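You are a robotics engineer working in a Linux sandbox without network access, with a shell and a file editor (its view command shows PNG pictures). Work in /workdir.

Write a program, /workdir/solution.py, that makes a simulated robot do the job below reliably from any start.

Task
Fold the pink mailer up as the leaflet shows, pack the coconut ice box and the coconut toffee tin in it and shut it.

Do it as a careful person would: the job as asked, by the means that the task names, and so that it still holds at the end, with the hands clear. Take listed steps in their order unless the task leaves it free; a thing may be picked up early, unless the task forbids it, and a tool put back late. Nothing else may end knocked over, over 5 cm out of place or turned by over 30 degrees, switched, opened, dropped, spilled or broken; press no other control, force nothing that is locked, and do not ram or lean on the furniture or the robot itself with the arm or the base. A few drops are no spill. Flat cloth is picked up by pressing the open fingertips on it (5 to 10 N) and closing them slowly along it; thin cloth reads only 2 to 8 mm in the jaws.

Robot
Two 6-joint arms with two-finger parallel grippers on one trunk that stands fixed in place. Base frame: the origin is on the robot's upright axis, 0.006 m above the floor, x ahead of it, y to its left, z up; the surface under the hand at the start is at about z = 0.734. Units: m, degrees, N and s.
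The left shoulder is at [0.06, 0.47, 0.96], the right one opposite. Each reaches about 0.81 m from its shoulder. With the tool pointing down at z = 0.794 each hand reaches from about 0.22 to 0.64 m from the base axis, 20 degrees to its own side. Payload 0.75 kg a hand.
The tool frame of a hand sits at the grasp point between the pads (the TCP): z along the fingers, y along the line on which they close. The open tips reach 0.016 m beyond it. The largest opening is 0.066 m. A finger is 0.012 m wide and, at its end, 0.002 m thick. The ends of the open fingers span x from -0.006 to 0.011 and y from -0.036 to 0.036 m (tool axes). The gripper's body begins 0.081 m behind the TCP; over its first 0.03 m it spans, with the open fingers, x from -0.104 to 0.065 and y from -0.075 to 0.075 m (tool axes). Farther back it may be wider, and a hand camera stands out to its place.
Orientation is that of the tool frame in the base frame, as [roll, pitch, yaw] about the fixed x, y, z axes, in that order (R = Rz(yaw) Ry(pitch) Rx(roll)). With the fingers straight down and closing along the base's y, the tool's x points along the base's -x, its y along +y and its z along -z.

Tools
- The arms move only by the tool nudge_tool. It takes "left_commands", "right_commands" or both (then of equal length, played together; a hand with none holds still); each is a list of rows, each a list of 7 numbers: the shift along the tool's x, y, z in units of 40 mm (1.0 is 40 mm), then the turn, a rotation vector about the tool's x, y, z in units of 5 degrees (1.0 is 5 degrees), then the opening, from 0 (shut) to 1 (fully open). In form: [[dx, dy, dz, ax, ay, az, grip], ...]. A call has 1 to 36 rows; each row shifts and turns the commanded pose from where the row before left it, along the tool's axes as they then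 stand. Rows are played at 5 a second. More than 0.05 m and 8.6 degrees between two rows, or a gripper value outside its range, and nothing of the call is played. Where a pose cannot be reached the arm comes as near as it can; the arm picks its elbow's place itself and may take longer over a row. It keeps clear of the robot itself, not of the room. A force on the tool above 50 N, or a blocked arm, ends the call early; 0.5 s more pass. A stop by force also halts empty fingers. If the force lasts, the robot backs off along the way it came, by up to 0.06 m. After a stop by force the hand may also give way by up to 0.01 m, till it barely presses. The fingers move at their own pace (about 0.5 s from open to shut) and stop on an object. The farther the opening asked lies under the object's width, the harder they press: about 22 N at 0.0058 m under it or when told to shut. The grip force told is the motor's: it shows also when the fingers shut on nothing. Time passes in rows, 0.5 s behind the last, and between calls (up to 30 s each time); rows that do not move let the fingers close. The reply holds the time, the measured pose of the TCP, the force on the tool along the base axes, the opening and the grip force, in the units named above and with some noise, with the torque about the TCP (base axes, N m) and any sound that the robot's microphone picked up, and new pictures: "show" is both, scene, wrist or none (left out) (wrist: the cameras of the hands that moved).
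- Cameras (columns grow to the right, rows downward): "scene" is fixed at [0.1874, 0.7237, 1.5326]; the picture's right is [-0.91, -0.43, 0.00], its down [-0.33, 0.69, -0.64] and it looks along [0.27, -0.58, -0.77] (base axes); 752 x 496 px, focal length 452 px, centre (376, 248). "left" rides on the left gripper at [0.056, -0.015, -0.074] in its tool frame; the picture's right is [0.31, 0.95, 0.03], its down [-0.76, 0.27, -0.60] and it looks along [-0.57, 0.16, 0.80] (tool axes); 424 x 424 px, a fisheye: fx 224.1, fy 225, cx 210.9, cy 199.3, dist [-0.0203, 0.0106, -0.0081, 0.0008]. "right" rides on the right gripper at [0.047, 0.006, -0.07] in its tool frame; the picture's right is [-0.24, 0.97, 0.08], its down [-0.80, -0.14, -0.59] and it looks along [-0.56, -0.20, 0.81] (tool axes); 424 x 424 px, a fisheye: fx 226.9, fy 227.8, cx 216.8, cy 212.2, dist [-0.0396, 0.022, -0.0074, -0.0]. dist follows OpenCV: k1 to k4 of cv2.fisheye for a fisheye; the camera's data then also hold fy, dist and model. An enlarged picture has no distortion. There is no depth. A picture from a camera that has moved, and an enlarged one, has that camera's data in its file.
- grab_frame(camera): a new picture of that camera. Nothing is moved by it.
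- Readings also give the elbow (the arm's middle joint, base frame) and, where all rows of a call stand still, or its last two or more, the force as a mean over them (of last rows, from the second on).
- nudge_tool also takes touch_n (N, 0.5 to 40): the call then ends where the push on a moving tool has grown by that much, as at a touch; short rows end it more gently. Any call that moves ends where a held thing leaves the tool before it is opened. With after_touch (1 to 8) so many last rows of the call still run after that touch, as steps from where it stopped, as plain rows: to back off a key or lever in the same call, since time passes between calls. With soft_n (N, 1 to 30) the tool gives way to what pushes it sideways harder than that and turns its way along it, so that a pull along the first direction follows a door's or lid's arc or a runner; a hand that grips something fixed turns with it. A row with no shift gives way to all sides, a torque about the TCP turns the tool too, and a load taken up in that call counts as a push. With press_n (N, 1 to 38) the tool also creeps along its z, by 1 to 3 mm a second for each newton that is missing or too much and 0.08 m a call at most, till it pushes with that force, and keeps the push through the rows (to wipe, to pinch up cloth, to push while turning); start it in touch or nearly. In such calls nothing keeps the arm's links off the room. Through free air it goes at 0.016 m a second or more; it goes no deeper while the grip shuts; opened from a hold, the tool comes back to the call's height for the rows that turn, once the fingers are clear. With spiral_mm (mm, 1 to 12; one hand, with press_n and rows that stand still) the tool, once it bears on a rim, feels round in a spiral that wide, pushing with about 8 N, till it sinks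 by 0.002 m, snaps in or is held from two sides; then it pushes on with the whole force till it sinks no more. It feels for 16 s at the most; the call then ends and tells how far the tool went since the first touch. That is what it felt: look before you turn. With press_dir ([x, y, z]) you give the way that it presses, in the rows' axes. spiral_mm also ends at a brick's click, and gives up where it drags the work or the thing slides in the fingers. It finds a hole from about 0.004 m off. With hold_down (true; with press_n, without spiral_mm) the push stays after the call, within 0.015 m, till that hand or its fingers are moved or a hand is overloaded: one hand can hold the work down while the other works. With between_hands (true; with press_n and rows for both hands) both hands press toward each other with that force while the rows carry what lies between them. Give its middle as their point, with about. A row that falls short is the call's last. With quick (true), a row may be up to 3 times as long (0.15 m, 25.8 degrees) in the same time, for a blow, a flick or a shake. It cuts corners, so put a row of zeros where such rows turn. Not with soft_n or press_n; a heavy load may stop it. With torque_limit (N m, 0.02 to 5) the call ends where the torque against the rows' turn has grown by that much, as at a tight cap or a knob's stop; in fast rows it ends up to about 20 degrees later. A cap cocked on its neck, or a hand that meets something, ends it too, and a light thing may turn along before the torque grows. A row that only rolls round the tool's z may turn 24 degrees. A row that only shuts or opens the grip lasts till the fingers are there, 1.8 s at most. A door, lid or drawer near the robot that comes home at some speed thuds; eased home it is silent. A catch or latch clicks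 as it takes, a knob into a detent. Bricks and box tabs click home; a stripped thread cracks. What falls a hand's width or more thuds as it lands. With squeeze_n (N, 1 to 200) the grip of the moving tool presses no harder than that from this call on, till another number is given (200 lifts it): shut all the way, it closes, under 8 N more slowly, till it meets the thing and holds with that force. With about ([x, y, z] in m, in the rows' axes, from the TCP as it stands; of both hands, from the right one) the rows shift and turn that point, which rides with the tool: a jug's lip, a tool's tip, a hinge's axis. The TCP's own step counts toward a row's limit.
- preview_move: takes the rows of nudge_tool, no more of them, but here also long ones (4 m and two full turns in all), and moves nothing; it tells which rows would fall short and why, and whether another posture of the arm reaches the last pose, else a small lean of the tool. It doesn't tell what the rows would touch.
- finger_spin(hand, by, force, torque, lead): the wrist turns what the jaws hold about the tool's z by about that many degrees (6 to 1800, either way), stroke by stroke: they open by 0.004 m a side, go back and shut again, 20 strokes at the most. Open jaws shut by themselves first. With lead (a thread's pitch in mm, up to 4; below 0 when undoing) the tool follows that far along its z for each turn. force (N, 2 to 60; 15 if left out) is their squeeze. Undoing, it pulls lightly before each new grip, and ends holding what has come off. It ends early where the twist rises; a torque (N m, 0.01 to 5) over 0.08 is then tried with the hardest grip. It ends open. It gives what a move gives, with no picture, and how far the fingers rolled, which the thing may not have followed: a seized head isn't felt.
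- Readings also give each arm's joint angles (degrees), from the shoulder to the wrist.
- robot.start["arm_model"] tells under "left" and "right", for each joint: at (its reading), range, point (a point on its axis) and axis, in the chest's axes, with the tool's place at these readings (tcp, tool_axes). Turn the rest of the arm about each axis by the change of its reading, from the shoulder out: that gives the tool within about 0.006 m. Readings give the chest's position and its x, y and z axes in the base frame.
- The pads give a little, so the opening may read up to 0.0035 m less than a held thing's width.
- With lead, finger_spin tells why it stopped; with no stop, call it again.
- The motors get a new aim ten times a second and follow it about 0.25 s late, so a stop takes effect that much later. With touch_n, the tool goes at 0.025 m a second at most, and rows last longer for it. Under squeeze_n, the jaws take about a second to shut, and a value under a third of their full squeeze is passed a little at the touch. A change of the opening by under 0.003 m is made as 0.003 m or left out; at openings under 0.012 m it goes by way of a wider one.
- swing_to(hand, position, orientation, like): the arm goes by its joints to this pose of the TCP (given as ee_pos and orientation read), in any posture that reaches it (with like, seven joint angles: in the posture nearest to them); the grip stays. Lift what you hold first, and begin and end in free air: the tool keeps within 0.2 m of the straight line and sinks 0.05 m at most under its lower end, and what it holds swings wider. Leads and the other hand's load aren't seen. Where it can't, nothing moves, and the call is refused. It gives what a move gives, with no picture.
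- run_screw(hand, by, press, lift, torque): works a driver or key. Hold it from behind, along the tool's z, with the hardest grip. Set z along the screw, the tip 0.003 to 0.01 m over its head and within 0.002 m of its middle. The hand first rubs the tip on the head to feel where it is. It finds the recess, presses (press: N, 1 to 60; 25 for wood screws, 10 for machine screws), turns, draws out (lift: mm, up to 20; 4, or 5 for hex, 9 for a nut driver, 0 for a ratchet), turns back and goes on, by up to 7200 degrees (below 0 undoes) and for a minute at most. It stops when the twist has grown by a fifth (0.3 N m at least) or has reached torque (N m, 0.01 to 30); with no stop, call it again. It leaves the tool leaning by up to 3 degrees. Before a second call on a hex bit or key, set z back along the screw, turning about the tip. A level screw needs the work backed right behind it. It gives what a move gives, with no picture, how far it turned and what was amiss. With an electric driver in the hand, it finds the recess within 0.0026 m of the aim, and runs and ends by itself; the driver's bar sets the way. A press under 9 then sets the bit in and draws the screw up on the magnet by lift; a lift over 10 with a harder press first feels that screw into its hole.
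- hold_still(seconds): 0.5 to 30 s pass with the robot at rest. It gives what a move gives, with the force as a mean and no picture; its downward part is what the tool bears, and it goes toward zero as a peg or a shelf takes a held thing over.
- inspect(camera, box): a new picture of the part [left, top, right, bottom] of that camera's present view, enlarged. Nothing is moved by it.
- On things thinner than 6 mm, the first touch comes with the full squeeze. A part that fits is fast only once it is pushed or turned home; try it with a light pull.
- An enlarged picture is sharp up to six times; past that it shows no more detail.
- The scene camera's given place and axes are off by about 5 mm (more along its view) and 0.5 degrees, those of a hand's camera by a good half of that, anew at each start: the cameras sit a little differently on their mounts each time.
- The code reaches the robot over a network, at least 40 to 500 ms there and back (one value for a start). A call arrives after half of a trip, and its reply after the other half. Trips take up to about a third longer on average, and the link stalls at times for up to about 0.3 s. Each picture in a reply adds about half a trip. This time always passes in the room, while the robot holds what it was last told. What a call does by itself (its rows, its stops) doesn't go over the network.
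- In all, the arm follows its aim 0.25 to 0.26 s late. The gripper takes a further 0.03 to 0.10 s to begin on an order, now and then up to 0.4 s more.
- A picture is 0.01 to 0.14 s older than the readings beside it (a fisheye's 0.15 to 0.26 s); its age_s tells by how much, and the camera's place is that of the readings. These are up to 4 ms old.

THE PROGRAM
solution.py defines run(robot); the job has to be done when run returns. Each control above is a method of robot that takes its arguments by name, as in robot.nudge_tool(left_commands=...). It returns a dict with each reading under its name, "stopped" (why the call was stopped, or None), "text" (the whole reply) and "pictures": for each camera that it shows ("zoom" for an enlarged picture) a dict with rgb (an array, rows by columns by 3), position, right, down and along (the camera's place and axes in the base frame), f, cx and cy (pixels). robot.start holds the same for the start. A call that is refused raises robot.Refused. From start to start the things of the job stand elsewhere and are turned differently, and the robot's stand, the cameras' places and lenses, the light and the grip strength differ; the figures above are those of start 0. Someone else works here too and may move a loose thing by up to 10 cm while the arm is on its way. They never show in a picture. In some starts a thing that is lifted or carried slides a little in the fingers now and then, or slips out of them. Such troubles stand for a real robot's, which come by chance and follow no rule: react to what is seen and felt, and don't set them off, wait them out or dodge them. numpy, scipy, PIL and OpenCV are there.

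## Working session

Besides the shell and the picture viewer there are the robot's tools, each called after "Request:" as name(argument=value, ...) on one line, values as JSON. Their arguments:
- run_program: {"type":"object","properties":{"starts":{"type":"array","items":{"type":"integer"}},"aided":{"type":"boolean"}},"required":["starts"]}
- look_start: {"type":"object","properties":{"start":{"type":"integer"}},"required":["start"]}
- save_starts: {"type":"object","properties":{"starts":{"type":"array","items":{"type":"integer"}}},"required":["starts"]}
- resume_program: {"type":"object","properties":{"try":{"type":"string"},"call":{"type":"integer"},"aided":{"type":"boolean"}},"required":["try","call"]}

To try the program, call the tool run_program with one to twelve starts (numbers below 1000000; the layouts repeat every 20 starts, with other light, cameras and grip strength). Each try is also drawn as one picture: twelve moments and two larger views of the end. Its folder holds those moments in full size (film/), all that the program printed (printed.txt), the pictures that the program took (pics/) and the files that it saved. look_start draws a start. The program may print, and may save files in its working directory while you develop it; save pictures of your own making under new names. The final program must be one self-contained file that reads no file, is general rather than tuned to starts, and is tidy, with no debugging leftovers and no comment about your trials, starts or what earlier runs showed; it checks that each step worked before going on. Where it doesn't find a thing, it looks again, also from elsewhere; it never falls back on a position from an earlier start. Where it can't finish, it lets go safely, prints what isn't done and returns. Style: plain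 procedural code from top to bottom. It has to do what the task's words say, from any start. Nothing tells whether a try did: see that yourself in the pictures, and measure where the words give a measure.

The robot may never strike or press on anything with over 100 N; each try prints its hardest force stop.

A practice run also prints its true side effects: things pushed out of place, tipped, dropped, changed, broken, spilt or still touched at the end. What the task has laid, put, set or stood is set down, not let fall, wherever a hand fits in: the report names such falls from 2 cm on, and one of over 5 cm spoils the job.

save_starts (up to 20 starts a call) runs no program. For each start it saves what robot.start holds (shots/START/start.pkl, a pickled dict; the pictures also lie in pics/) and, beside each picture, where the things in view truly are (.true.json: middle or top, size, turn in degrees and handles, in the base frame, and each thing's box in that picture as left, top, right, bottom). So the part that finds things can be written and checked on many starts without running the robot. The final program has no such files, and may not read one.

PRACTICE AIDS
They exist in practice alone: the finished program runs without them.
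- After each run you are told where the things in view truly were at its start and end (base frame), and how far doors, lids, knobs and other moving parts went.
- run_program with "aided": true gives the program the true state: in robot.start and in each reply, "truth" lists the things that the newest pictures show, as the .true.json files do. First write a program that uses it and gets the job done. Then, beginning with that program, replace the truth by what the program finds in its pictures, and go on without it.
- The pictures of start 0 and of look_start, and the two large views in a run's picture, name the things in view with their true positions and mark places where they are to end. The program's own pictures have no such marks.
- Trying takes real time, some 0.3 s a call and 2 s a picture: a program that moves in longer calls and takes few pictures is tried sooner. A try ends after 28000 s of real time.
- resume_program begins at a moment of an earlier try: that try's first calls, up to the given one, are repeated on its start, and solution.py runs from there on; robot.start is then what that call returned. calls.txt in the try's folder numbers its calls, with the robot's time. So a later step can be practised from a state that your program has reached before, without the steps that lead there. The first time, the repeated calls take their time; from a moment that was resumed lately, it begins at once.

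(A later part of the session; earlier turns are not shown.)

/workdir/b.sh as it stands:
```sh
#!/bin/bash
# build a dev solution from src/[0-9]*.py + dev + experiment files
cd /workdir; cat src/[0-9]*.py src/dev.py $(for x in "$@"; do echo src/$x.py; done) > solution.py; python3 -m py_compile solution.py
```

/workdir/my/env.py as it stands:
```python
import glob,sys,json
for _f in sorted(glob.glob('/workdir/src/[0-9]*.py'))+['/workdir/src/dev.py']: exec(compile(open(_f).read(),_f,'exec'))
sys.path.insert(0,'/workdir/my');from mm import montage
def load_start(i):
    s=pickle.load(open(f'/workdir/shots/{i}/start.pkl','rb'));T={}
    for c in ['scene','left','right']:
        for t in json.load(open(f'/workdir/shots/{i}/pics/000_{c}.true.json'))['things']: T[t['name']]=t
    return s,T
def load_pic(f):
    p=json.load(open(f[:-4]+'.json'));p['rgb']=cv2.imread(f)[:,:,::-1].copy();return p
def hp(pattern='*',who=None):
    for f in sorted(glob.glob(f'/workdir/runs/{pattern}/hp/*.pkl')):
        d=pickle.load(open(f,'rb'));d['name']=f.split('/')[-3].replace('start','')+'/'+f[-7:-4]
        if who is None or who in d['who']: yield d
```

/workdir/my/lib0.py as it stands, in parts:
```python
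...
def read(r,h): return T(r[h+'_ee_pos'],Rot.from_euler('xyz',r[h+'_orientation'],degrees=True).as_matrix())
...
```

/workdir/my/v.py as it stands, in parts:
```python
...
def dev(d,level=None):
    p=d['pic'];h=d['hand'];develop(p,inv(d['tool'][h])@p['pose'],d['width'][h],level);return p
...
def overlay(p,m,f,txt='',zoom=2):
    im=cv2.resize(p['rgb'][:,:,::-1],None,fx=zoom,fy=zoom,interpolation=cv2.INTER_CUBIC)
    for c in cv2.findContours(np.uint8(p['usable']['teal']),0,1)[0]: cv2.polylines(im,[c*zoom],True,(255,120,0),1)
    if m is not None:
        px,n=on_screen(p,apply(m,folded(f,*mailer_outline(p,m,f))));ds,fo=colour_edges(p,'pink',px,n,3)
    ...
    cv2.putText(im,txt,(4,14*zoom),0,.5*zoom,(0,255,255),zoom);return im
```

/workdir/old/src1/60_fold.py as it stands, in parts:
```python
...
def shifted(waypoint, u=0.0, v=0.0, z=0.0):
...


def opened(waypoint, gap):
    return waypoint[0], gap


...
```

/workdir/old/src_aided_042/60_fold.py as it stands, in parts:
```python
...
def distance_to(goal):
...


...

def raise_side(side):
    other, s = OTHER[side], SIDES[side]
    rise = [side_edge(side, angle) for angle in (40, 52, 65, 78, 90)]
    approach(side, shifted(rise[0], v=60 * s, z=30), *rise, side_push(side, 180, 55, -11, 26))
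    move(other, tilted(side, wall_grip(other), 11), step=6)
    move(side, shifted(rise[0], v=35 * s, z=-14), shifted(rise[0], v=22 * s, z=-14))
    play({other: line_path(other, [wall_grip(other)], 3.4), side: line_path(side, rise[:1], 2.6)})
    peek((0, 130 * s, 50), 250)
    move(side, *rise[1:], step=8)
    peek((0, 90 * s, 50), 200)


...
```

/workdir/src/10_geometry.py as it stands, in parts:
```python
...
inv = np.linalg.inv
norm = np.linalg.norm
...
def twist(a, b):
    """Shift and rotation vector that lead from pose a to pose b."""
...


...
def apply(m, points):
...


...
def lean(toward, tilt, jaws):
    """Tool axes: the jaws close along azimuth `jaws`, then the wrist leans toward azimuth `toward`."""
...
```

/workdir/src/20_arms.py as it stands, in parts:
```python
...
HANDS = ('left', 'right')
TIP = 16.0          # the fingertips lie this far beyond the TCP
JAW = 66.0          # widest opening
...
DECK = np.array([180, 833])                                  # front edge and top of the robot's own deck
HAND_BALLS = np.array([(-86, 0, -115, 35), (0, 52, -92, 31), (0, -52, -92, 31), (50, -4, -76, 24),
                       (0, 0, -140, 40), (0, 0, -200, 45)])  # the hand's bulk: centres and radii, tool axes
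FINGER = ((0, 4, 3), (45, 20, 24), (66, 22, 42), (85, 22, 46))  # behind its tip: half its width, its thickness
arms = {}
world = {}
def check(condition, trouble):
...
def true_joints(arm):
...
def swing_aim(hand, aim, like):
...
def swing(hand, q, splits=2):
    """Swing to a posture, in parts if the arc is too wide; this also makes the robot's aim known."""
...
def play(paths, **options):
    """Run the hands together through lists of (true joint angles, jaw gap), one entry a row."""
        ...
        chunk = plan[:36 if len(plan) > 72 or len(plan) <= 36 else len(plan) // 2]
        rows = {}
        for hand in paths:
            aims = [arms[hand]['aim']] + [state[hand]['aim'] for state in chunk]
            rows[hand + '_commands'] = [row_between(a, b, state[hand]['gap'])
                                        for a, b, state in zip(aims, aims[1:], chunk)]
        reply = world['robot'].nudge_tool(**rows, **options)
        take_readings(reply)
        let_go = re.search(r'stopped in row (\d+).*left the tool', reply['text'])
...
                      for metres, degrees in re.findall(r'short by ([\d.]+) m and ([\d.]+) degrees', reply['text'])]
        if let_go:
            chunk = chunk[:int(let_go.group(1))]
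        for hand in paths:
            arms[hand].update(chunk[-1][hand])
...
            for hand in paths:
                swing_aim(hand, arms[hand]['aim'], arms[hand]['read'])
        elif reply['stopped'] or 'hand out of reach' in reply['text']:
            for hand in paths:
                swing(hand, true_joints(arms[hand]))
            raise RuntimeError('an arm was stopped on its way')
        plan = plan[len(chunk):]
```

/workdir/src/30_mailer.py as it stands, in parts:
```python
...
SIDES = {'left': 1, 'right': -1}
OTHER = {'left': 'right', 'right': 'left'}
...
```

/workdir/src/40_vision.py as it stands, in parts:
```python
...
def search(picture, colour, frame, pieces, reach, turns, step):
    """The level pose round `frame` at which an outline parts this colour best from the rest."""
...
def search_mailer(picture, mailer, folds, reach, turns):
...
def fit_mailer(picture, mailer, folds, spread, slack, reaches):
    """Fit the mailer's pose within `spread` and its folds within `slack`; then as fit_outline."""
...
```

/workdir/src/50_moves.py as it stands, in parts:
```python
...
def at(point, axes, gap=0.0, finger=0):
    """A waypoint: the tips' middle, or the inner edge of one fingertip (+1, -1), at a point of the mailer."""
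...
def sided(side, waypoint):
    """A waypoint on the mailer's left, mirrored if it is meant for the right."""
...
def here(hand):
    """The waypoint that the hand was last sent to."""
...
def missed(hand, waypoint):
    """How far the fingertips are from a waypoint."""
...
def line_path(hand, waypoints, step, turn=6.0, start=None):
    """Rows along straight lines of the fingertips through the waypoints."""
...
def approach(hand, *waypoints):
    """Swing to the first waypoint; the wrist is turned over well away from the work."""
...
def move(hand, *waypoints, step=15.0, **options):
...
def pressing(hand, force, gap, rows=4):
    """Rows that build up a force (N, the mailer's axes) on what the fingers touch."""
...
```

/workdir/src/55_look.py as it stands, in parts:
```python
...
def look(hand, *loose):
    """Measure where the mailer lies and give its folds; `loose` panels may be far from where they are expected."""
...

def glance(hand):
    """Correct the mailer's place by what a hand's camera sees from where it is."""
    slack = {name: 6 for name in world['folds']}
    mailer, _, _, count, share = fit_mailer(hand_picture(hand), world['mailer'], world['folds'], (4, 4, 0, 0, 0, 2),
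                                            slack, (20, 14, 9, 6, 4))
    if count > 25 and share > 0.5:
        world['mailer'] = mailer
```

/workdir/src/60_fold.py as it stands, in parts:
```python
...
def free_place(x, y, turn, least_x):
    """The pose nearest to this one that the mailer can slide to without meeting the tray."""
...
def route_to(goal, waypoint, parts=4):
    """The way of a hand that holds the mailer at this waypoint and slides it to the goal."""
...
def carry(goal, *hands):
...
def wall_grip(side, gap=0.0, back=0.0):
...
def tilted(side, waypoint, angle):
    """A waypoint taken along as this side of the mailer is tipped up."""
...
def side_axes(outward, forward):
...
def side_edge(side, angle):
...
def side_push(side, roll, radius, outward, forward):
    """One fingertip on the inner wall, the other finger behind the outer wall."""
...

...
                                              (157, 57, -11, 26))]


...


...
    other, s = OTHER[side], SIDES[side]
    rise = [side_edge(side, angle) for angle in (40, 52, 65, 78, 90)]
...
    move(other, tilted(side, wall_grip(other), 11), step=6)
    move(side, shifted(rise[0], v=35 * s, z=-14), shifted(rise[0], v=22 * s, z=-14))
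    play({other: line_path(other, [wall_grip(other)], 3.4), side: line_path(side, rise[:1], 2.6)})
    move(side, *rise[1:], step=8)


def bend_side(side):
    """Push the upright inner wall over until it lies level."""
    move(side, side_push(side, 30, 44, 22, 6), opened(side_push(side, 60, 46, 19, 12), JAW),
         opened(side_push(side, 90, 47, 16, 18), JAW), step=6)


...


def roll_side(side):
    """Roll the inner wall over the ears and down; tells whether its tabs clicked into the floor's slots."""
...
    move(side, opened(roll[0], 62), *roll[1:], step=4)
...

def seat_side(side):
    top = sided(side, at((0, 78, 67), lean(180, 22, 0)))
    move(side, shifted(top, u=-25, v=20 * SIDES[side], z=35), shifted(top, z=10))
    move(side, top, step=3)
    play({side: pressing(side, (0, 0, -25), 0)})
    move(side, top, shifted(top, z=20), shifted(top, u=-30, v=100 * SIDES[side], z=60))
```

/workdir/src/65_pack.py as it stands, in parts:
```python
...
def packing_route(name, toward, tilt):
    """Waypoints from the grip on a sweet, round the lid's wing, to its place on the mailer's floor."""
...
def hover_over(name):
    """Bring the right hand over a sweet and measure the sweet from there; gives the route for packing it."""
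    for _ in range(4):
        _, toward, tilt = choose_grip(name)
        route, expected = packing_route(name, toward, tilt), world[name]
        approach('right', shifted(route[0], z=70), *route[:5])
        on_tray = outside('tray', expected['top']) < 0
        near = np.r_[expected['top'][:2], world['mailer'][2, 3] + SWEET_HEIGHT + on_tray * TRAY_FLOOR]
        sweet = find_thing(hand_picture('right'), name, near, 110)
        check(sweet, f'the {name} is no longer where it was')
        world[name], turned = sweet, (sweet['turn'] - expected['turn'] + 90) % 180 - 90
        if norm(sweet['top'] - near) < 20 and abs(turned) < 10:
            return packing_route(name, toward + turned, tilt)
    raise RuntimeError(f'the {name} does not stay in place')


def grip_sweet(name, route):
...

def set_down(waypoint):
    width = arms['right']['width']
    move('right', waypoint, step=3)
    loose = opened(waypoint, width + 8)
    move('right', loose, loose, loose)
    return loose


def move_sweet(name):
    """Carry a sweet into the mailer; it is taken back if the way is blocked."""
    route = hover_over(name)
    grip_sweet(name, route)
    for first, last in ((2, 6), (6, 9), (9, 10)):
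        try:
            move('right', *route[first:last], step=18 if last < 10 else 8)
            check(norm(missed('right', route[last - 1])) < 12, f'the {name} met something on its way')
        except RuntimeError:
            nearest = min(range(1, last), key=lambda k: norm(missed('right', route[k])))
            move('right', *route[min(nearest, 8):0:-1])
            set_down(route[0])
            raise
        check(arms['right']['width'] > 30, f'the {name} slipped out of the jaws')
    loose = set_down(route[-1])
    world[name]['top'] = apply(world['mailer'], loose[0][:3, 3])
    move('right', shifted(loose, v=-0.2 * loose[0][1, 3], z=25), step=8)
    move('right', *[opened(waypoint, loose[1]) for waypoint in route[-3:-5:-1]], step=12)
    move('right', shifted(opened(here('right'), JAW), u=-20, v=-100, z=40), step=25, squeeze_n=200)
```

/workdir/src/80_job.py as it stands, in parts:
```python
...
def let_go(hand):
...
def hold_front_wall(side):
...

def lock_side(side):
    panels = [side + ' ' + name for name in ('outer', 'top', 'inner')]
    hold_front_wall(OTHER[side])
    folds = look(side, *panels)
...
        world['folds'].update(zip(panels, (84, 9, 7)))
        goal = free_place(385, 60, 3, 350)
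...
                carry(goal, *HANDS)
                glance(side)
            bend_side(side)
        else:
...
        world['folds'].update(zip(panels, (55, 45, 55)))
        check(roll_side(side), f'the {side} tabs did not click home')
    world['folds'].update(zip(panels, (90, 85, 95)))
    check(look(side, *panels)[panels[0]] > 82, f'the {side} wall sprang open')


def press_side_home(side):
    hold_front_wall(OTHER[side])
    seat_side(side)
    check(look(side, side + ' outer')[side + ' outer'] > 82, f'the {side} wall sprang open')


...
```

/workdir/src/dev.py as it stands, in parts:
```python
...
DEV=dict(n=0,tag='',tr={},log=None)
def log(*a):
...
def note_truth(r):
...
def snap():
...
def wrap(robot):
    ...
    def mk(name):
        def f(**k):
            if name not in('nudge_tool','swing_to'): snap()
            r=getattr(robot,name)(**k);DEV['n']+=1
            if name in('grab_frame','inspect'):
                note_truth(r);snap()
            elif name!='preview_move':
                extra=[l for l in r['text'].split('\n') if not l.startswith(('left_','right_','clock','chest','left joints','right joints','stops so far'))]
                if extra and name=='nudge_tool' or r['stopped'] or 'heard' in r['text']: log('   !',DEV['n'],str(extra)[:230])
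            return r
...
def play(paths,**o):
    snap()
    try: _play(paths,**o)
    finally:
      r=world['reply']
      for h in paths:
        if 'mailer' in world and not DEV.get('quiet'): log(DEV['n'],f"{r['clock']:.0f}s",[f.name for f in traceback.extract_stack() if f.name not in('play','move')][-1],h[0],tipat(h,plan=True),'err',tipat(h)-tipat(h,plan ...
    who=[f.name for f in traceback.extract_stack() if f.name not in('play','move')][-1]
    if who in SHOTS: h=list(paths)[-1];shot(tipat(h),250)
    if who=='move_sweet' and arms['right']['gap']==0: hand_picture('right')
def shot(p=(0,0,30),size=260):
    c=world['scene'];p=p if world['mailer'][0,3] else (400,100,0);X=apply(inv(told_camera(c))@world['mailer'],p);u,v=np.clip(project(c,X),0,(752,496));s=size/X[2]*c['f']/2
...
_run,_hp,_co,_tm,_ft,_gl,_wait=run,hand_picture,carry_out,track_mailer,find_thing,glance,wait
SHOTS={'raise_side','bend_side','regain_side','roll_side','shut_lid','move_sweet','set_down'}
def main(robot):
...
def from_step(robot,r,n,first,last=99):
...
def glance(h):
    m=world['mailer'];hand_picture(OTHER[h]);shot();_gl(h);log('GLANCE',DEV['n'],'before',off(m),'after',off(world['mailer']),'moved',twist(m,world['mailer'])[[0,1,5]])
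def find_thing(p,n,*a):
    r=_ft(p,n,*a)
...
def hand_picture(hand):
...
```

View /workdir/my/a.png

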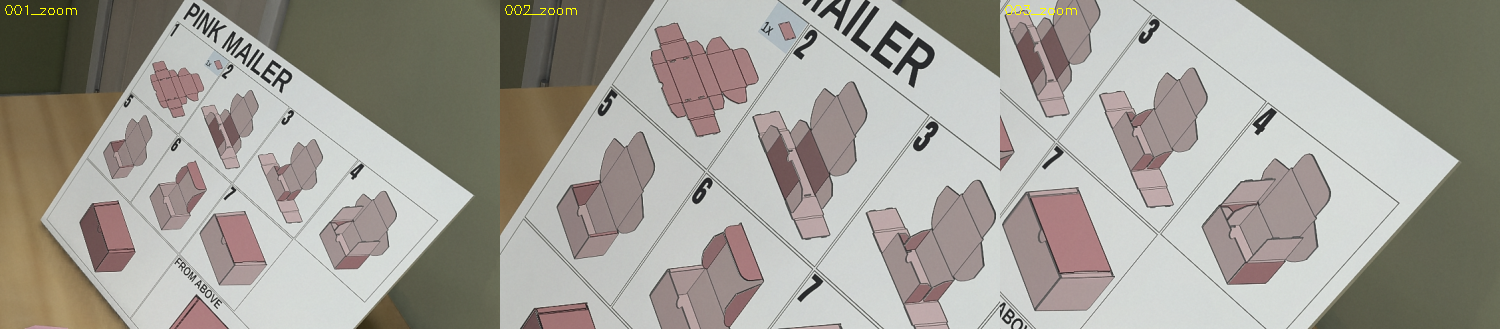

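```bash
cd /workdir && python3 - <<'E'
import re
p='src/60_fold.py';s=open(p).read()
a=s.index('def raise_side(side):');b=s.index('def seat_side(side):')
s=s[:a]+'''def side_roll(side):
    return [side_push(side, *key) for key in ((115, 50, 10, 22), (135, 54, 0, 26), (148, 57, -8, 26),
                                              (157, 57, -11, 26))]


def side_pinch(side, v, z, outward, gap=0.0):
    return sided(side, at((0, v, z), side_axes(outward, 26), gap))


def raise_side(side, goal):
    """The other hand tips the mailer, so that a finger gets under the walls; they are to be rolled at `goal`."""
    other, s = OTHER[side], SIDES[side]
    rise = [side_edge(side, angle) for angle in (40, 52, 65, 78, 90)]
    later = [route_to(goal, waypoint)[-1] for waypoint in (rise[-1], *side_roll(side))]
    approach(side, shifted(rise[0], v=60 * s, z=30), *rise, *later)
    move(other, tilted(side, wall_grip(other), 11), step=6)
    move(side, shifted(rise[0], v=35 * s, z=-14), shifted(rise[0], v=22 * s, z=-14))
    play({other: line_path(other, [wall_grip(other)], 3.4), side: line_path(side, rise[:1], 2.6)})
    move(side, *rise[1:], step=8)


def bend_side(side):
    """Push the upright inner wall over until it lies level."""
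    move(side, side_push(side, 30, 44, 22, 6), opened(side_push(side, 60, 46, 19, 12), JAW),
         opened(side_push(side, 90, 47, 16, 18), JAW), step=6)


def regain_side(side):
    """Gather a side that has sprung half open: one finger stands it upright, then the other comes down on it."""
    upright = sided(side, at((0, 84, 42), side_axes(36, 14), 54, 1))
    behind = shifted(upright, v=66 * SIDES[side], z=-6)
    approach(side, shifted(behind, z=70), behind, upright, *side_roll(side))
    move(side, behind)
    move(side, upright, side_push(side, 95, 32, 20, 18), step=6)


def roll_side(side):
    """Roll the inner wall over the ears and down; tells whether its tabs clicked into the floor's slots."""
    roll, clicks = side_roll(side), world['clicks']
    wring = [side_pinch(side, *key) for key in ((80.5, 21, -2), (83, 19, -10), (87.5, 16, -18))]
    move(side, opened(roll[0], 62), *roll[1:], step=4)
    for attempt in range(7):
        z = min(apply(here(side)[0], (3, 0, TIP))[2] + missed(side, here(side))[2], 25)
        home = side_pinch(side, 82, z, -11)
        move(side, shifted(here(side), z=min(missed(side, here(side))[2], 9)), home, step=4)
        if arms[side]['width'] < 6 or world['clicks'] > clicks:
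            break
        if arms[side]['width'] < 14.5:
            move(side, opened(home, 16), opened(wring[0], 16), wring[0], wring[0])
            move(side, *wring[1:], wring[2])        # the turning jaws draw the inner wall down into its slots
            if world['clicks'] > clicks:
                break
            move(side, side_pinch(side, 82, 16, -11, 20))
        else:                                       # the tabs stick on the floor: take a deeper hold
            move(side, roll[3], roll[2], roll[2], roll[3], step=4)
    out = opened(home, 35)
    move(side, opened(home, 14), out, shifted(out, u=-25, v=-8 * SIDES[side], z=80), step=12)
    return world['clicks'] > clicks


'''+s[b:]
open(p,'w').write(s)
p='src/80_job.py';s=open(p).read()
a=s.index('def lock_side(side):');b=s.index('def press_side_home')
s=s[:a]+'''def lock_side(side):
    panels = [side + ' ' + name for name in ('outer', 'top', 'inner')]
    hold_front_wall(OTHER[side])
    folds = look(side, *panels)
    if folds[panels[0]] < 82:
        world['folds'].update(zip(panels, (84, 9, 7)))
        goal = free_place(385, 60, 3, 350)
        if folds[panels[1]] + folds[panels[2]] < 55:
            raise_side(side, goal)
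            if distance_to(goal) > 25:
                carry(goal, *HANDS)
                glance(side)
            bend_side(side)
        else:
            regain_side(side)
        world['folds'].update(zip(panels, (55, 45, 55)))
        check(roll_side(side), f'the {side} tabs did not click home')
    world['folds'].update(zip(panels, (90, 85, 95)))
    check(look(side, *panels)[panels[0]] > 82, f'the {side} wall sprang open')


'''+s[b:]
open(p,'w').write(s)
p='src/20_arms.py';s=open(p).read()
a=s.index("        let_go = re.search(");b=s.index("        plan = plan[len(chunk):]")
s=s[:a]+'''        let_go = re.search(r'stopped in row (\\d+).*left the tool', reply['text'])
        shortfalls = [max(2000 * float(metres), float(degrees))
                      for metres, degrees in re.findall(r'short by ([\\d.]+) m and ([\\d.]+) degrees', reply['text'])]
        if let_go:
            chunk = chunk[:int(let_go.group(1))]
        for hand in paths:
            arms[hand].update(chunk[-1][hand])
        if let_go or not reply['stopped'] and 0 < max(shortfalls, default=0) < 7:
            for hand in paths:
                swing_aim(hand, arms[hand]['aim'], arms[hand]['read'])
        elif reply['stopped'] or 'hand out of reach' in reply['text']:
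            for hand in paths:
                swing(hand, true_joints(arms[hand]))
            raise RuntimeError('an arm was stopped on its way')
'''+s[b:]
open(p,'w').write(s)
E
grep -h "out of reach" runs/*/log.txt | cut -c1-250 | sort | uniq | tail -8
cat > src/x1.py <<'E'
def main(robot):
    from_step(robot,'043_start26',577,12,14)
E
./b.sh x1
```

```text
   ! 365 ["right hand out of reach, approached as far as the arm can: row 1 (row 1: the arm can't take that pose from this posture; short by 0.0 m and 3.0 degrees)"]
   ! 367 ["right hand out of reach, approached as far as the arm can: row 5 (row 5: the arm would meet the robot's body; short by 0.01 m and 6.0 degrees)"]
   ! 565 ["left hand out of reach, approached as far as the arm can: row 1 (row 1: the arm can't take that pose from this posture; short by 0.0 m and 4.0 degrees)"]
36 80s  r [   3.3 -142.7   20.7] err [0. 0. 0.] F [ 1 -4  4] w55.1 [  67   36  108 -103    6  108] ["right hand out of reach, approached as far as the arm can: row 2 (row 2: the arm would meet the robot's body; short by 0.004 m and 0.0 degrees)"]
37 76s open15 l [-82.  110.6  13.5] err [ 0.  -0.5  4.3] F [-1  2  3] w66.1 [ 58  20 131  22  17  42] ["left hand out of reach, approached as far as the arm can: row 5 (row 5: the arm would meet the robot's body; short by 0.005 m and 0.0 degrees)"]
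38 77s open15 l [-82.  110.6   9.5] err [ 0.  -0.6  8.3] F [0 3 4] w66.1 [ 58  20 131  22  17  43] ["left hand out of reach, approached as far as the arm can: row 1 (row 1: the arm would meet the robot's body; short by 0.005 m and 0.0 degrees)"]
52 136s  r [   3.4 -142.6   20.3] err [0. 0. 0.] F [ 2 -3  5] w55.1 [  67   36  108 -103    6  108] ["right hand out of reach, approached as far as the arm can: row 1 (row 1: the arm would meet the robot's body; short by 0.006 m and 1.0 degrees)"]
98 206s  l [-13.6 169.1  51.8] err [0. 0. 0.] F [2 0 2] w46.5 [ 17  43 151 -55 -81 -48] ["left hand out of reach, approached as far as the arm can: row 8 (row 8: the arm would meet the robot's body; short by 0.012 m and 6.0 degrees)"]
```

Request:
resume_program(try="043_start26", call=577, aided=true)

```text
start 26: the program ran to its end; ended at 1365 s after 137 calls; force stops 1, the hardest at 53 N; side effects: gift front is still touched; picture: runs/044_start26/film.png
truly, at the start (base frame, m): pink mailer middle [0.385, 0.248, 0.748], turned -92.0 degrees; coconut ice box middle [0.538, -0.087, 0.761], turned -14.0 degrees; pink mailer inside top [0.389, 0.248, 0.75], turned -92.0 degrees; coconut toffee tin middle [0.46, -0.033, 0.76], turned 105.0 degrees; pink mailer right inner wall middle [0.377, 0.064, 0.748], turned to 0.0 degrees (shut 90.0, open 0.0); pink mailer right wall top middle [0.379, 0.099, 0.748], turned to 0.0 degrees (shut 90.0, open 0.0); pink mailer front wall middle [0.297, 0.252, 0.748], turned to 0.0 degrees (shut 90.0, open 0.0); pink mailer left front ear middle [0.302, 0.357, 0.748], turned to -0.0 degrees (shut 90.0, open 0.0); pink mailer right front ear middle [0.294, 0.147, 0.748], turned to -0.0 degrees (shut 90.0, open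 0.0); pink mailer left outer wall middle [0.389, 0.363, 0.748], turned to -0.0 degrees (shut 90.0, open 0.0); pink mailer right outer wall middle [0.38, 0.133, 0.748], turned to -0.0 degrees (shut 90.0, open 0.0); pink mailer left wall top middle [0.391, 0.398, 0.748], turned to 0.0 degrees (shut 90.0, open 0.0); pink mailer back wall middle [0.473, 0.245, 0.748], turned to -0.0 degrees (shut 90.0, open 0.0); pink mailer left back ear middle [0.476, 0.35, 0.748], turned to 0.0 degrees (shut 90.0, open 0.0); black sweets tray middle [0.507, -0.068, 0.753], turned -133.0 degrees; pink mailer left inner wall middle [0.392, 0.432, 0.748], turned to 0.0 degrees (shut 90.0, open 0.0)
truly, at the end (base frame, m): pink mailer middle [0.375, 0.105, 0.748], turned -88.0 degrees; coconut ice box middle [0.538, -0.088, 0.761], turned -14.0 degrees; pink mailer inside top [0.379, 0.105, 0.75], turned -88.0 degrees; coconut toffee tin middle [0.46, -0.033, 0.76], turned 106.0 degrees; pink mailer front wall middle [0.319, 0.103, 0.78], turned to 90.3 degrees (shut 90.0, open 0.0); pink mailer right wall top middle [0.378, 0.025, 0.811], turned to 90.4 degrees (shut 90.0, open 0.0); pink mailer right inner wall middle [0.378, 0.029, 0.78], turned to 89.0 degrees (shut 90.0, open 0.0); pink mailer right outer wall middle [0.378, 0.021, 0.78], turned to 89.6 degrees (shut 90.0, open 0.0); pink mailer back wall middle [0.432, 0.107, 0.78], turned to 89.6 degrees (shut 90.0, open 0.0); pink mailer left front ear middle [0.34, 0.184, 0.778], turned to 89.5 degrees (shut 90.0, open 0.0); pink mailer left inner wall middle [0.372, 0.181, 0.781], turned to 95.0 degrees (shut 90.0, open 0.0); pink mailer lid middle [0.433, 0.107, 0.866], turned to -0.1 degrees (shut 90.0, open 0.0); pink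 mailer right lid wing middle [0.436, 0.012, 0.867], turned to 0.3 degrees (shut 90.0, open 0.0); pink mailer left wall top middle [0.372, 0.185, 0.812], turned to 84.3 degrees (shut 90.0, open 0.0); pink mailer left outer wall middle [0.372, 0.188, 0.78], turned to 89.6 degrees (shut 90.0, open 0.0); pink mailer left lid wing middle [0.429, 0.202, 0.867], turned to 0.1 degrees (shut 90.0, open 0.0)
truly, parts that move: pink mailer right inner wall turns from 90 (shut) to 0 (open) degrees: 0 at the start, 0 to 111.5 on the way, 89 at the end; pink mailer right wall top turns from 90 (shut) to 0 (open) degrees: 0 at the start, 0 to 98.3 on the way, 90.4 at the end; pink mailer front wall turns from 90 (shut) to 0 (open) degrees: 0 at the start, 0 to 150.7 on the way, 90.3 at the end; pink mailer left front ear turns from 90 (shut) to 0 (open) degrees: -0 at the start, -40.3 to 165 on the way, 89.5 at the end; pink mailer right front ear turns from 90 (shut) to 0 (open) degrees: -0 at the start, -37.7 to 160.9 on the way, 89.5 at the end; pink mailer left outer wall turns from 90 (shut) to 0 (open) degrees: -0 at the start, -0 to 90.5 on the way, 89.6 at the end; pink mailer right outer wall turns from 90 (shut) to 0 (open) degrees: -0 at the start, -1.1 to 90.5 on the way, 89.6 at the end; pink mailer left wall top turns from 90 (shut) to 0 (open) degrees: 0 at the start, 0 to 98.6 on the way, 84.3 at the end
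Trouble at "fold the left walls": the left tabs did not click home.
Trouble at "fold the left walls": an arm was stopped on its way.
```

```bash
cd /workdir && ./T 26 577 999 044 | grep -vE "withdraw|go_and|grip_front"
```

```text
STEP 12 at 577 fold the left walls
  T581 @369,104,3 front=91 back=88 LI=63 RFE=90 RBE=90 RO=90 RT=90 RI=89
  T588  LFE=90
590 regain_side l [-4 128 51] e[0 2 -1] F[0 0 2] w53.7
  T591  LBE=90 LO=51 LT=54
592 regain_side l [2 66 58] e[-2 2 -3] F[-3 4 0] w44.5
  T593 @371,103,2 tilt1 LO=85
! 594 ['stopped in row 15 (left hand): the held thing left the tool; the commanded pose is now the measured one']
595 roll_side l [-2 71 16] e[-1 0 1] F[-1 5 3] w37.8
  T596  LO=89 LT=68 LI=91
597 roll_side l [0 82 17] e[-1 -2 1] F[-1 1 0] w13.6
  T598 @373,102,2 LI=111
599 roll_side l [0 80 21] e[0 -1 1] F[2 -6 0] w8.3
  T600 @372,104,3 tilt1
601 roll_side l [0 88 16] e[0 -3 6] F[-9 13 12] w19.0
  T602  LT=71
603 roll_side l [0 82 16] e[1 0 1] F[3 -5 -3] w20.2
605 roll_side l [0 82 17] e[1 -1 2] F[1 1 1] w12.2
  T606  LT=68
607 roll_side l [0 80 21] e[1 0 0] F[3 -4 0] w8.3
609 roll_side l [0 88 16] e[1 -2 6] F[-7 14 9] w18.3
  T610  LT=72 LI=108
611 roll_side l [0 82 16] e[0 0 0] F[2 -5 -3] w19.5
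613 roll_side l [0 82 16] e[0 0 1] F[1 -1 0] w12.0
615 roll_side l [0 80 21] e[1 0 1] F[3 -4 0] w8.3
  T616  LT=75
617 roll_side l [0 88 16] e[0 -2 6] F[-7 13 10] w18.1
  T618  LI=103
619 roll_side l [0 82 16] e[1 0 0] F[3 -5 -3] w20.4
621 roll_side l [0 82 16] e[1 0 2] F[2 0 -4] w11.3
623 roll_side l [0 80 21] e[0 0 1] F[2 -3 0] w8.4
625 roll_side l [0 88 16] e[0 -2 5] F[-9 14 11] w18.3
  T626  LT=80
627 roll_side l [0 82 16] e[1 -1 1] F[3 -6 -3] w20.5
  T628  LI=100
629 roll_side l [0 82 17] e[1 0 1] F[0 2 0] w11.6
631 roll_side l [0 80 21] e[1 0 0] F[3 -4 0] w8.4
633 roll_side l [0 88 16] e[1 -2 5] F[-8 15 11] w18.7
635 roll_side l [0 82 16] e[1 0 0] F[3 -5 -3] w19.8
637 roll_side l [0 82 16] e[2 0 1] F[0 2 0] w11.2
639 roll_side l [0 80 21] e[1 0 0] F[3 -3 0] w8.4
641 roll_side l [0 88 16] e[1 -2 6] F[-6 13 9] w18.5
643 roll_side l [0 82 16] e[1 0 0] F[2 -5 -2] w19.5
645 roll_side l [0 82 16] e[2 0 1] F[0 3 0] w10.9
  T646 @372,105,3 tilt3 LT=83
647 roll_side l [0 80 21] e[0 0 1] F[2 -5 0] w8.4
  T648  LI=97
649 roll_side l [0 88 16] e[0 -2 5] F[-8 16 10] w18.5
651 roll_side l [0 82 16] e[0 -1 1] F[2 -5 -3] w19.6
653 roll_side l [-25 74 96] e[0 -1 -1] F[0 2 -3] w35.0
TROUBLE 654 RuntimeError('the left tabs did not click home') ['lock_side', 'check']
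STEP 12 at 665 fold the left walls
  T669 @372,105,3
678 regain_side l [-4 128 51] e[2 1 0] F[1 0 2] w54.5
! 680 ['stopped in row 9 (left hand): the force on the tool passed its limit at 53 N (the readings are from after the stop); the commanded pose is now the measured one']
681 regain_side l [-3 100 54] e[0 0 0] F[1 -1 2] w52.7
TROUBLE 681 RuntimeError('an arm was stopped on its way') ['lock_side', 'regain_side', 'move', 'play']
STEP 12 at 692 fold the left walls
  T696 @374,104,3
STEP 13 at 706 press the left walls home
707 seat_side l [0 78 77] e[0 1 1] F[-3 3 1] w0.0
708 seat_side l [0 78 67] e[1 0 2] F[1 -2 3] w0.0
709 seat_side l [-10 91 45] e[11 -13 23] F[6 -10 18] w0.0
710 seat_side l [-30 178 127] e[1 0 0] F[4 -3 -1] w0.0
```

```bash
cd /workdir
python3 - <<'E'
p='src/60_fold.py';s=open(p).read()
a=s.index('def regain_side(side):')
s=s[:a]+'''def regain_side(side):
    """Gather a side that has sprung half open: one finger stands it upright, then the other comes down on it."""
    upright = sided(side, at((0, 84, 52), side_axes(36, 14), 60, 1))
    behind = shifted(upright, v=66 * SIDES[side], z=-14)
    approach(side, shifted(behind, z=70), behind, upright, *side_roll(side))
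    move(side, behind)
    move(side, upright, side_push(side, 95, 32, 20, 18), step=6)


def roll_side(side):
    """Roll the inner wall over the ears and down, and draw its tabs into the floor's slots."""
    roll, clicks = side_roll(side), world['clicks']
    move(side, opened(roll[0], 62), *roll[1:], step=4)
    for _ in range(4):
        high = np.clip(missed(side, roll[3])[2], 0, 9)
        home = side_pinch(side, 82, 16 + high, -11)
        move(side, shifted(roll[3], z=high), home, step=4)
        if arms[side]['width'] < 15:
            break
        move(side, roll[3], roll[2], roll[2], roll[3], step=4)      # the tabs stick on the floor: hold it deeper
    wring = [side_pinch(side, *key) for key in ((80.5, 22, 0), (83, 19, -10), (87.5, 15, -18))]
    for _ in range(4):
        if world['clicks'] > clicks or not 6 < arms[side]['width'] < 25:
            break
        move(side, opened(here(side), arms[side]['width'] + 5), opened(wring[0], 15), wring[0], wring[0])
        move(side, *wring[1:], wring[2])            # the turning jaws draw the inner wall down
    out = opened(home, 35)
    move(side, opened(home, 22), out, shifted(out, u=-25, v=-8 * SIDES[side], z=80), step=12)


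def seat_side(side):
    top = sided(side, at((0, 78, 67), lean(180, 22, 0)))
    move(side, shifted(top, u=-25, v=20 * SIDES[side], z=35), shifted(top, z=10))
    move(side, top, step=3)
    play({side: pressing(side, (0, 0, -32), 0, 6)})
    move(side, top, shifted(top, z=20), shifted(top, u=-30, v=100 * SIDES[side], z=60))


'''
open(p,'w').write(s)
p='src/80_job.py';s=open(p).read()
a=s.index('def lock_side(side):');b=s.index('def press_side_home')
s=s[:a]+'''def lock_side(side):
    panels = outer, top, inner = [side + ' ' + name for name in ('outer', 'top', 'inner')]
    for _ in range(4):
        hold_front_wall(OTHER[side])
        folds = look(side, *panels)
        if folds[outer] > 78:
            return
        if folds[top] + folds[inner] < 55:
            world['folds'].update(zip(panels, (84, 9, 7)))
            goal = free_place(385, 60, 3, 350)
            raise_side(side, goal)
            if distance_to(goal) > 25:
                carry(goal, *HANDS)
                glance(side)
            bend_side(side)
        else:
            regain_side(side)
        world['folds'].update(zip(panels, (90, 85, 95)))
        roll_side(side)
    raise RuntimeError(f'the {side} wall springs open')


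'''+s[b:]
open(p,'w').write(s)
p='src/dev.py';s=open(p).read()
s=s.replace("                note_truth(r);snap()\n","                note_truth(r);snap()\n                if 'heard' in r['text']: log('   !',DEV['n'],name,re.findall('heard.*',r['text']))\n")
open(p,'w').write(s)
E
cat > my/gl.py <<'E'
import sys;sys.path.insert(0,'/workdir/my')
from v import *
for d in hp('043_start23','move_sweet'):
    if d['who'][-2]!='play': continue
    p=dev(d);w=d['world'];m=w['mailer'];F=w['folds'];T=w['M0']@d['M']
    tip=apply(inv(m)@d['tool']['right'],(3,0,16))
    a=fit_mailer(p,m,F,(4,4,0,0,0,2),{n:6 for n in F},(20,14,9,6,4))
    m2=search_mailer(p,m,F,28,range(-12,13,3))
    b=fit_mailer(p,m2,F,(8,8,0,0,0,4),{n:3 for n in F},(20,14,9,6,4))
    print(d['name'],tip.round(),'prior',twist(T,m)[[0,1,5]],'fit',twist(T,a[0])[[0,1,5]],a[3],round(a[4],2),'search',twist(T,m2)[[0,1,5]],twist(T,b[0])[[0,1,5]],b[3],round(b[4],2))
E
cat my/v.py; python3 my/gl.py
```

```text
exec(open('/workdir/my/env.py').read())
def dev(d,level=None):
    p=d['pic'];h=d['hand'];develop(p,inv(d['tool'][h])@p['pose'],d['width'][h],level);return p
def levels(run):
    import re
    st=run.split('start')[1];L={'left':[],'right':[]}
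    for d in hp('*start'+st,'calibration_view'): L[d['hand']].append(dev(d)['pink_level'])
    return {h:np.median(v) for h,v in L.items()}
def overlay(p,m,f,txt='',zoom=2):
    im=cv2.resize(p['rgb'][:,:,::-1],None,fx=zoom,fy=zoom,interpolation=cv2.INTER_CUBIC)
    for c in cv2.findContours(np.uint8(p['usable']['teal']),0,1)[0]: cv2.polylines(im,[c*zoom],True,(255,120,0),1)
    if m is not None:
        px,n=on_screen(p,apply(m,folded(f,*mailer_outline(p,m,f))));ds,fo=colour_edges(p,'pink',px,n,3)
        for q,dd,ff in zip(px,ds,fo): cv2.circle(im,tuple(np.int32((q+.5)*zoom*16-8).tolist()),20,(0,255,0) if ff and abs(dd)<1.2 else (0,255,255) if ff else (0,0,255),-1,16,4)
    cv2.putText(im,txt,(4,14*zoom),0,.5*zoom,(0,255,255),zoom);return im
043_23/391 [ -20. -151.   59.] prior [0.4 1.6 0.7] fit [0.6 1.8 0.5] 23 0.52 search [28.4  8.6 12.7] [29.  8.  9.] 6 0.09
043_23/395 [ 1. 15. 80.] prior [0.4 1.6 0.7] fit [0.9 1.3 0.8] 15 0.26 search [-6.6  1.6  3.7] [-0.9  4.6  0.7] 23 0.4
043_23/399 [ 3. 32. 31.] prior [0.4 1.6 0.7] fit [1.7 1.2 0.5] 14 0.44 search [ 0.4  1.6 -5.3] [ 0.4  1.6 -5.3] 0 0
043_23/438 [ -22. -151.   58.] prior [-9.7  9.5 -7.3] fit [ 0.4  2.6 -0.7] 39 0.85 search [18.3  9.5  1.7] [1.3 2.8 0.2] 39 0.87
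043_23/442 [  2. -18.  81.] prior [-9.7  9.5 -7.3] fit [-2.1 11.1 -0.3] 52 0.7 search [-2.7  2.5 -1.3] [0.7 2.6 0.6] 44 0.72
043_23/446 [  2. -25.  31.] prior [-9.7  9.5 -7.3] fit [-0.1  2.   0.5] 29 0.81 search [4.3 9.5 4.7] [3.  3.1 0.9] 27 0.75
```

```bash
cd /workdir && cat > my/gl2.py <<'E'
import sys;sys.path.insert(0,'/workdir/my')
from v import *
ims=[]
for d in hp('043_start23','move_sweet'):
    if d['who'][-2]!='play': continue
    p=dev(d,d['pic']['pink_level']);w=d['world'];m=w['mailer'];F=w['folds'];T=w['M0']@d['M']
    a=fit_mailer(p,T,F,(4,4,0,0,0,2),{n:3 for n in F},(9,6,4))
    ims.append(overlay(p,a[0],a[1],f"{d['name']} {a[3]} {a[4]:.2f}",1))
cv2.imwrite('my/a.png',np.vstack([np.hstack(ims[:3]),np.hstack(ims[3:])]))
E
python3 my/gl2.py
```

```text
(no output)
```

View /workdir/my/a.png

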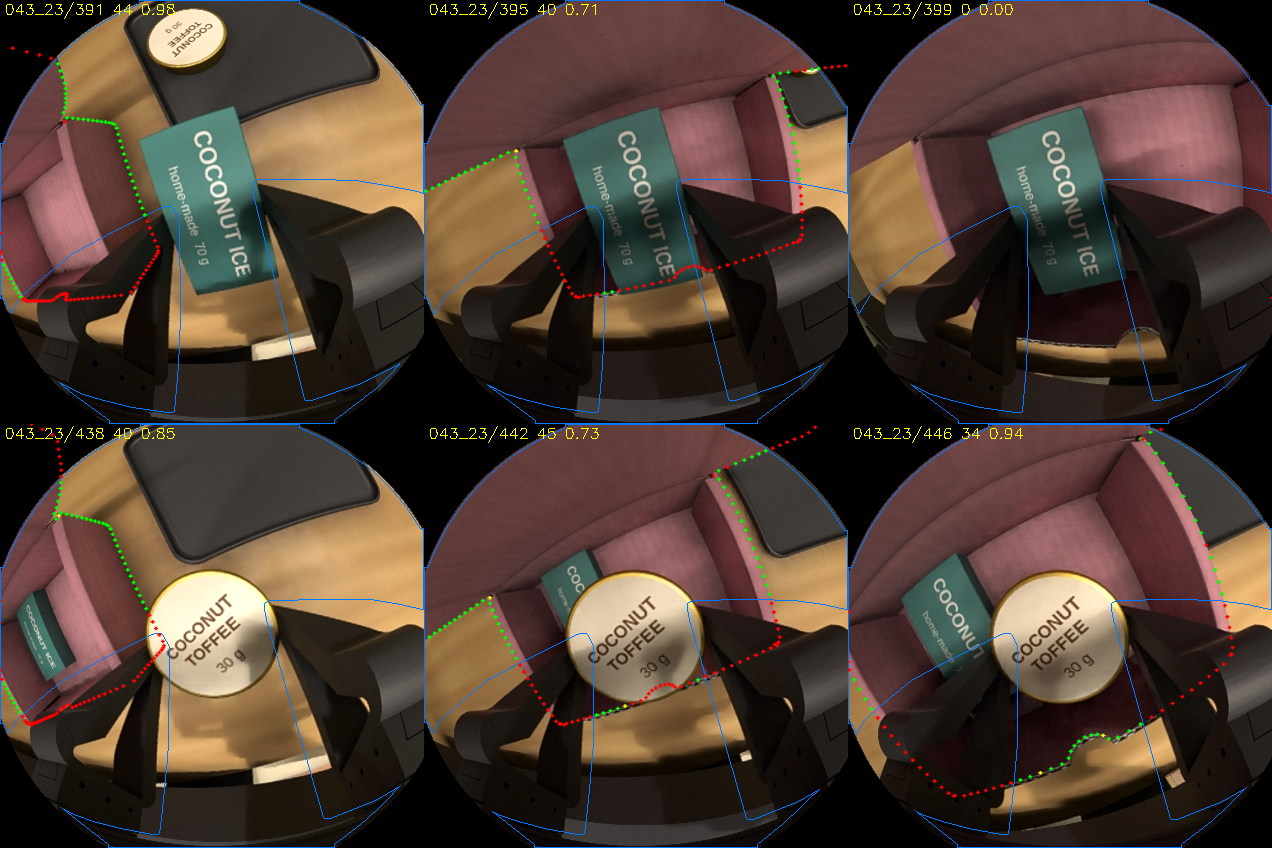

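```bash
cd /workdir && python3 - <<'E'
p='src/55_look.py';s=open(p).read()
a=s.index('def glance(hand):')
s=s[:a]+'''def glance(hand):
    """Correct the mailer's place by what a hand's camera sees from where it is; tells whether it saw enough."""
    picture, expected, folds = hand_picture(hand), world['mailer'], world['folds']
    fits = [fit_mailer(picture, guess, folds, (6, 6, 0, 0, 0, 3), dict.fromkeys(folds, 5), (20, 14, 9, 6, 4))
            for guess in (expected, search_mailer(picture, expected, folds, 28, range(-12, 13, 3)))]
    mailer, _, _, count, share = max(fits, key=lambda fit: fit[3] * fit[4] - 0.1 * distance_to(fit[0]))
    if count > 25 and share > 0.5:
        world['mailer'] = mailer
    return world['mailer'] is mailer


'''
open(p,'w').write(s)
p='src/65_pack.py';s=open(p).read()
s=s.replace("""        approach('right', shifted(route[0], z=70), *route[:5])
        on_tray""","""        approach('right', shifted(route[0], z=165), *route[:5])
        move('right', shifted(opened(route[0], JAW), z=70), step=25)
        on_tray""")
s=s.replace("""            return packing_route(name, toward + turned, tilt)
""","""            return packing_route(name, toward + turned, tilt)
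        move('right', shifted(here('right'), z=95), step=25)
""")
a=s.index('def set_down(waypoint):');b=s.index("    world[name]['top'] = apply(")
s=s[:a]+'''def loosen():
    loose = opened(here('right'), arms['right']['width'] + 8)
    move('right', loose, loose, loose)
    return loose


def lower_sweet(name, route):
    """Lower a sweet from above the mailer onto its floor."""
    for attempt in range(3):
        check(glance('right'), 'the mailer is no longer where it was')
        move('right', *route[8:10], step=8)
        if norm(missed('right', route[9])) < 6:
            move('right', route[10], step=3)
            if missed('right', route[10])[2] < 6 + 3 * attempt:
                return
        move('right', route[9], route[8], route[7], step=8)
    raise RuntimeError(f'the {name} does not reach the floor')


def move_sweet(name):
    """Carry a sweet into the mailer; it is taken back if the way is blocked."""
    route = hover_over(name)
    grip_sweet(name, route)
    try:
        for first, last in ((2, 6), (6, 8)):
            move('right', *route[first:last], step=18)
            check(norm(missed('right', route[last - 1])) < 12, f'the {name} met something on its way')
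            check(arms['right']['width'] > 30, f'the {name} slipped out of the jaws')
        lower_sweet(name, route)
    except RuntimeError:
        if arms['right']['width'] > 30:
            nearest = min(range(1, 9), key=lambda k: norm(missed('right', route[k])))
            move('right', *route[nearest:0:-1])
            move('right', route[0], step=4)
            loosen()
        raise
    loose = loosen()
'''+s[b:]
open(p,'w').write(s)
p='src/10_geometry.py';s=open(p).read()
open(p,'w').write(s)
p='src/20_arms.py';s=open(p).read()
s=s.replace("""HAND_BALLS = np.array([(-86, 0, -115, 35), (0, 52, -92, 31), (0, -52, -92, 31), (50, -4, -76, 24),
                       (0, 0, -140, 40), (0, 0, -200, 45)])  # the hand's bulk: centres and radii, tool axes""",
"""HAND_BALLS = np.array([(-86, 0, -115, 35), (0, 52, -92, 31), (0, -52, -92, 31), (50, -4, -76, 24), (0, 50, -50, 22),
                       (0, -50, -50, 22), (0, 0, -140, 40), (0, 0, -200, 45)])  # the hand's bulk: centres, radii""")
open(p,'w').write(s)
p='src/dev.py';s=open(p).read()
s=s.replace("m=world['mailer'];hand_picture(OTHER[h]);shot();_gl(h);log('GLANCE',DEV['n'],","m=world['mailer'];shot();r=_gl(h);log('GLANCE',DEV['n'],r,")
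s=s.replace("twist(m,world['mailer'])[[0,1,5]])\ndef find_thing","twist(m,world['mailer'])[[0,1,5]]);return r\ndef find_thing")
s=s.replace("    if who=='move_sweet' and arms['right']['gap']==0: hand_picture('right')\n","")
s=s.replace("SHOTS={'raise_side','bend_side','regain_side','roll_side','shut_lid','move_sweet','set_down'}","SHOTS={'bend_side','regain_side','roll_side','shut_lid','hover_over','loosen'}")
open(p,'w').write(s)
E
cat > S <<'E'
#!/bin/bash
# S run: troubles and key lines of each start of a run
cd /workdir; for d in runs/$1*; do echo "== $d $(grep -h ^CAL $d/log.txt | awk '{print $NF}')"; grep -hE "TROUBLE|ABORT|^ +!" $d/log.txt | grep -v "left the tool" | cut -c1-190; done
E
chmod +x S; ./b.sh
```

```text
(no output)
```

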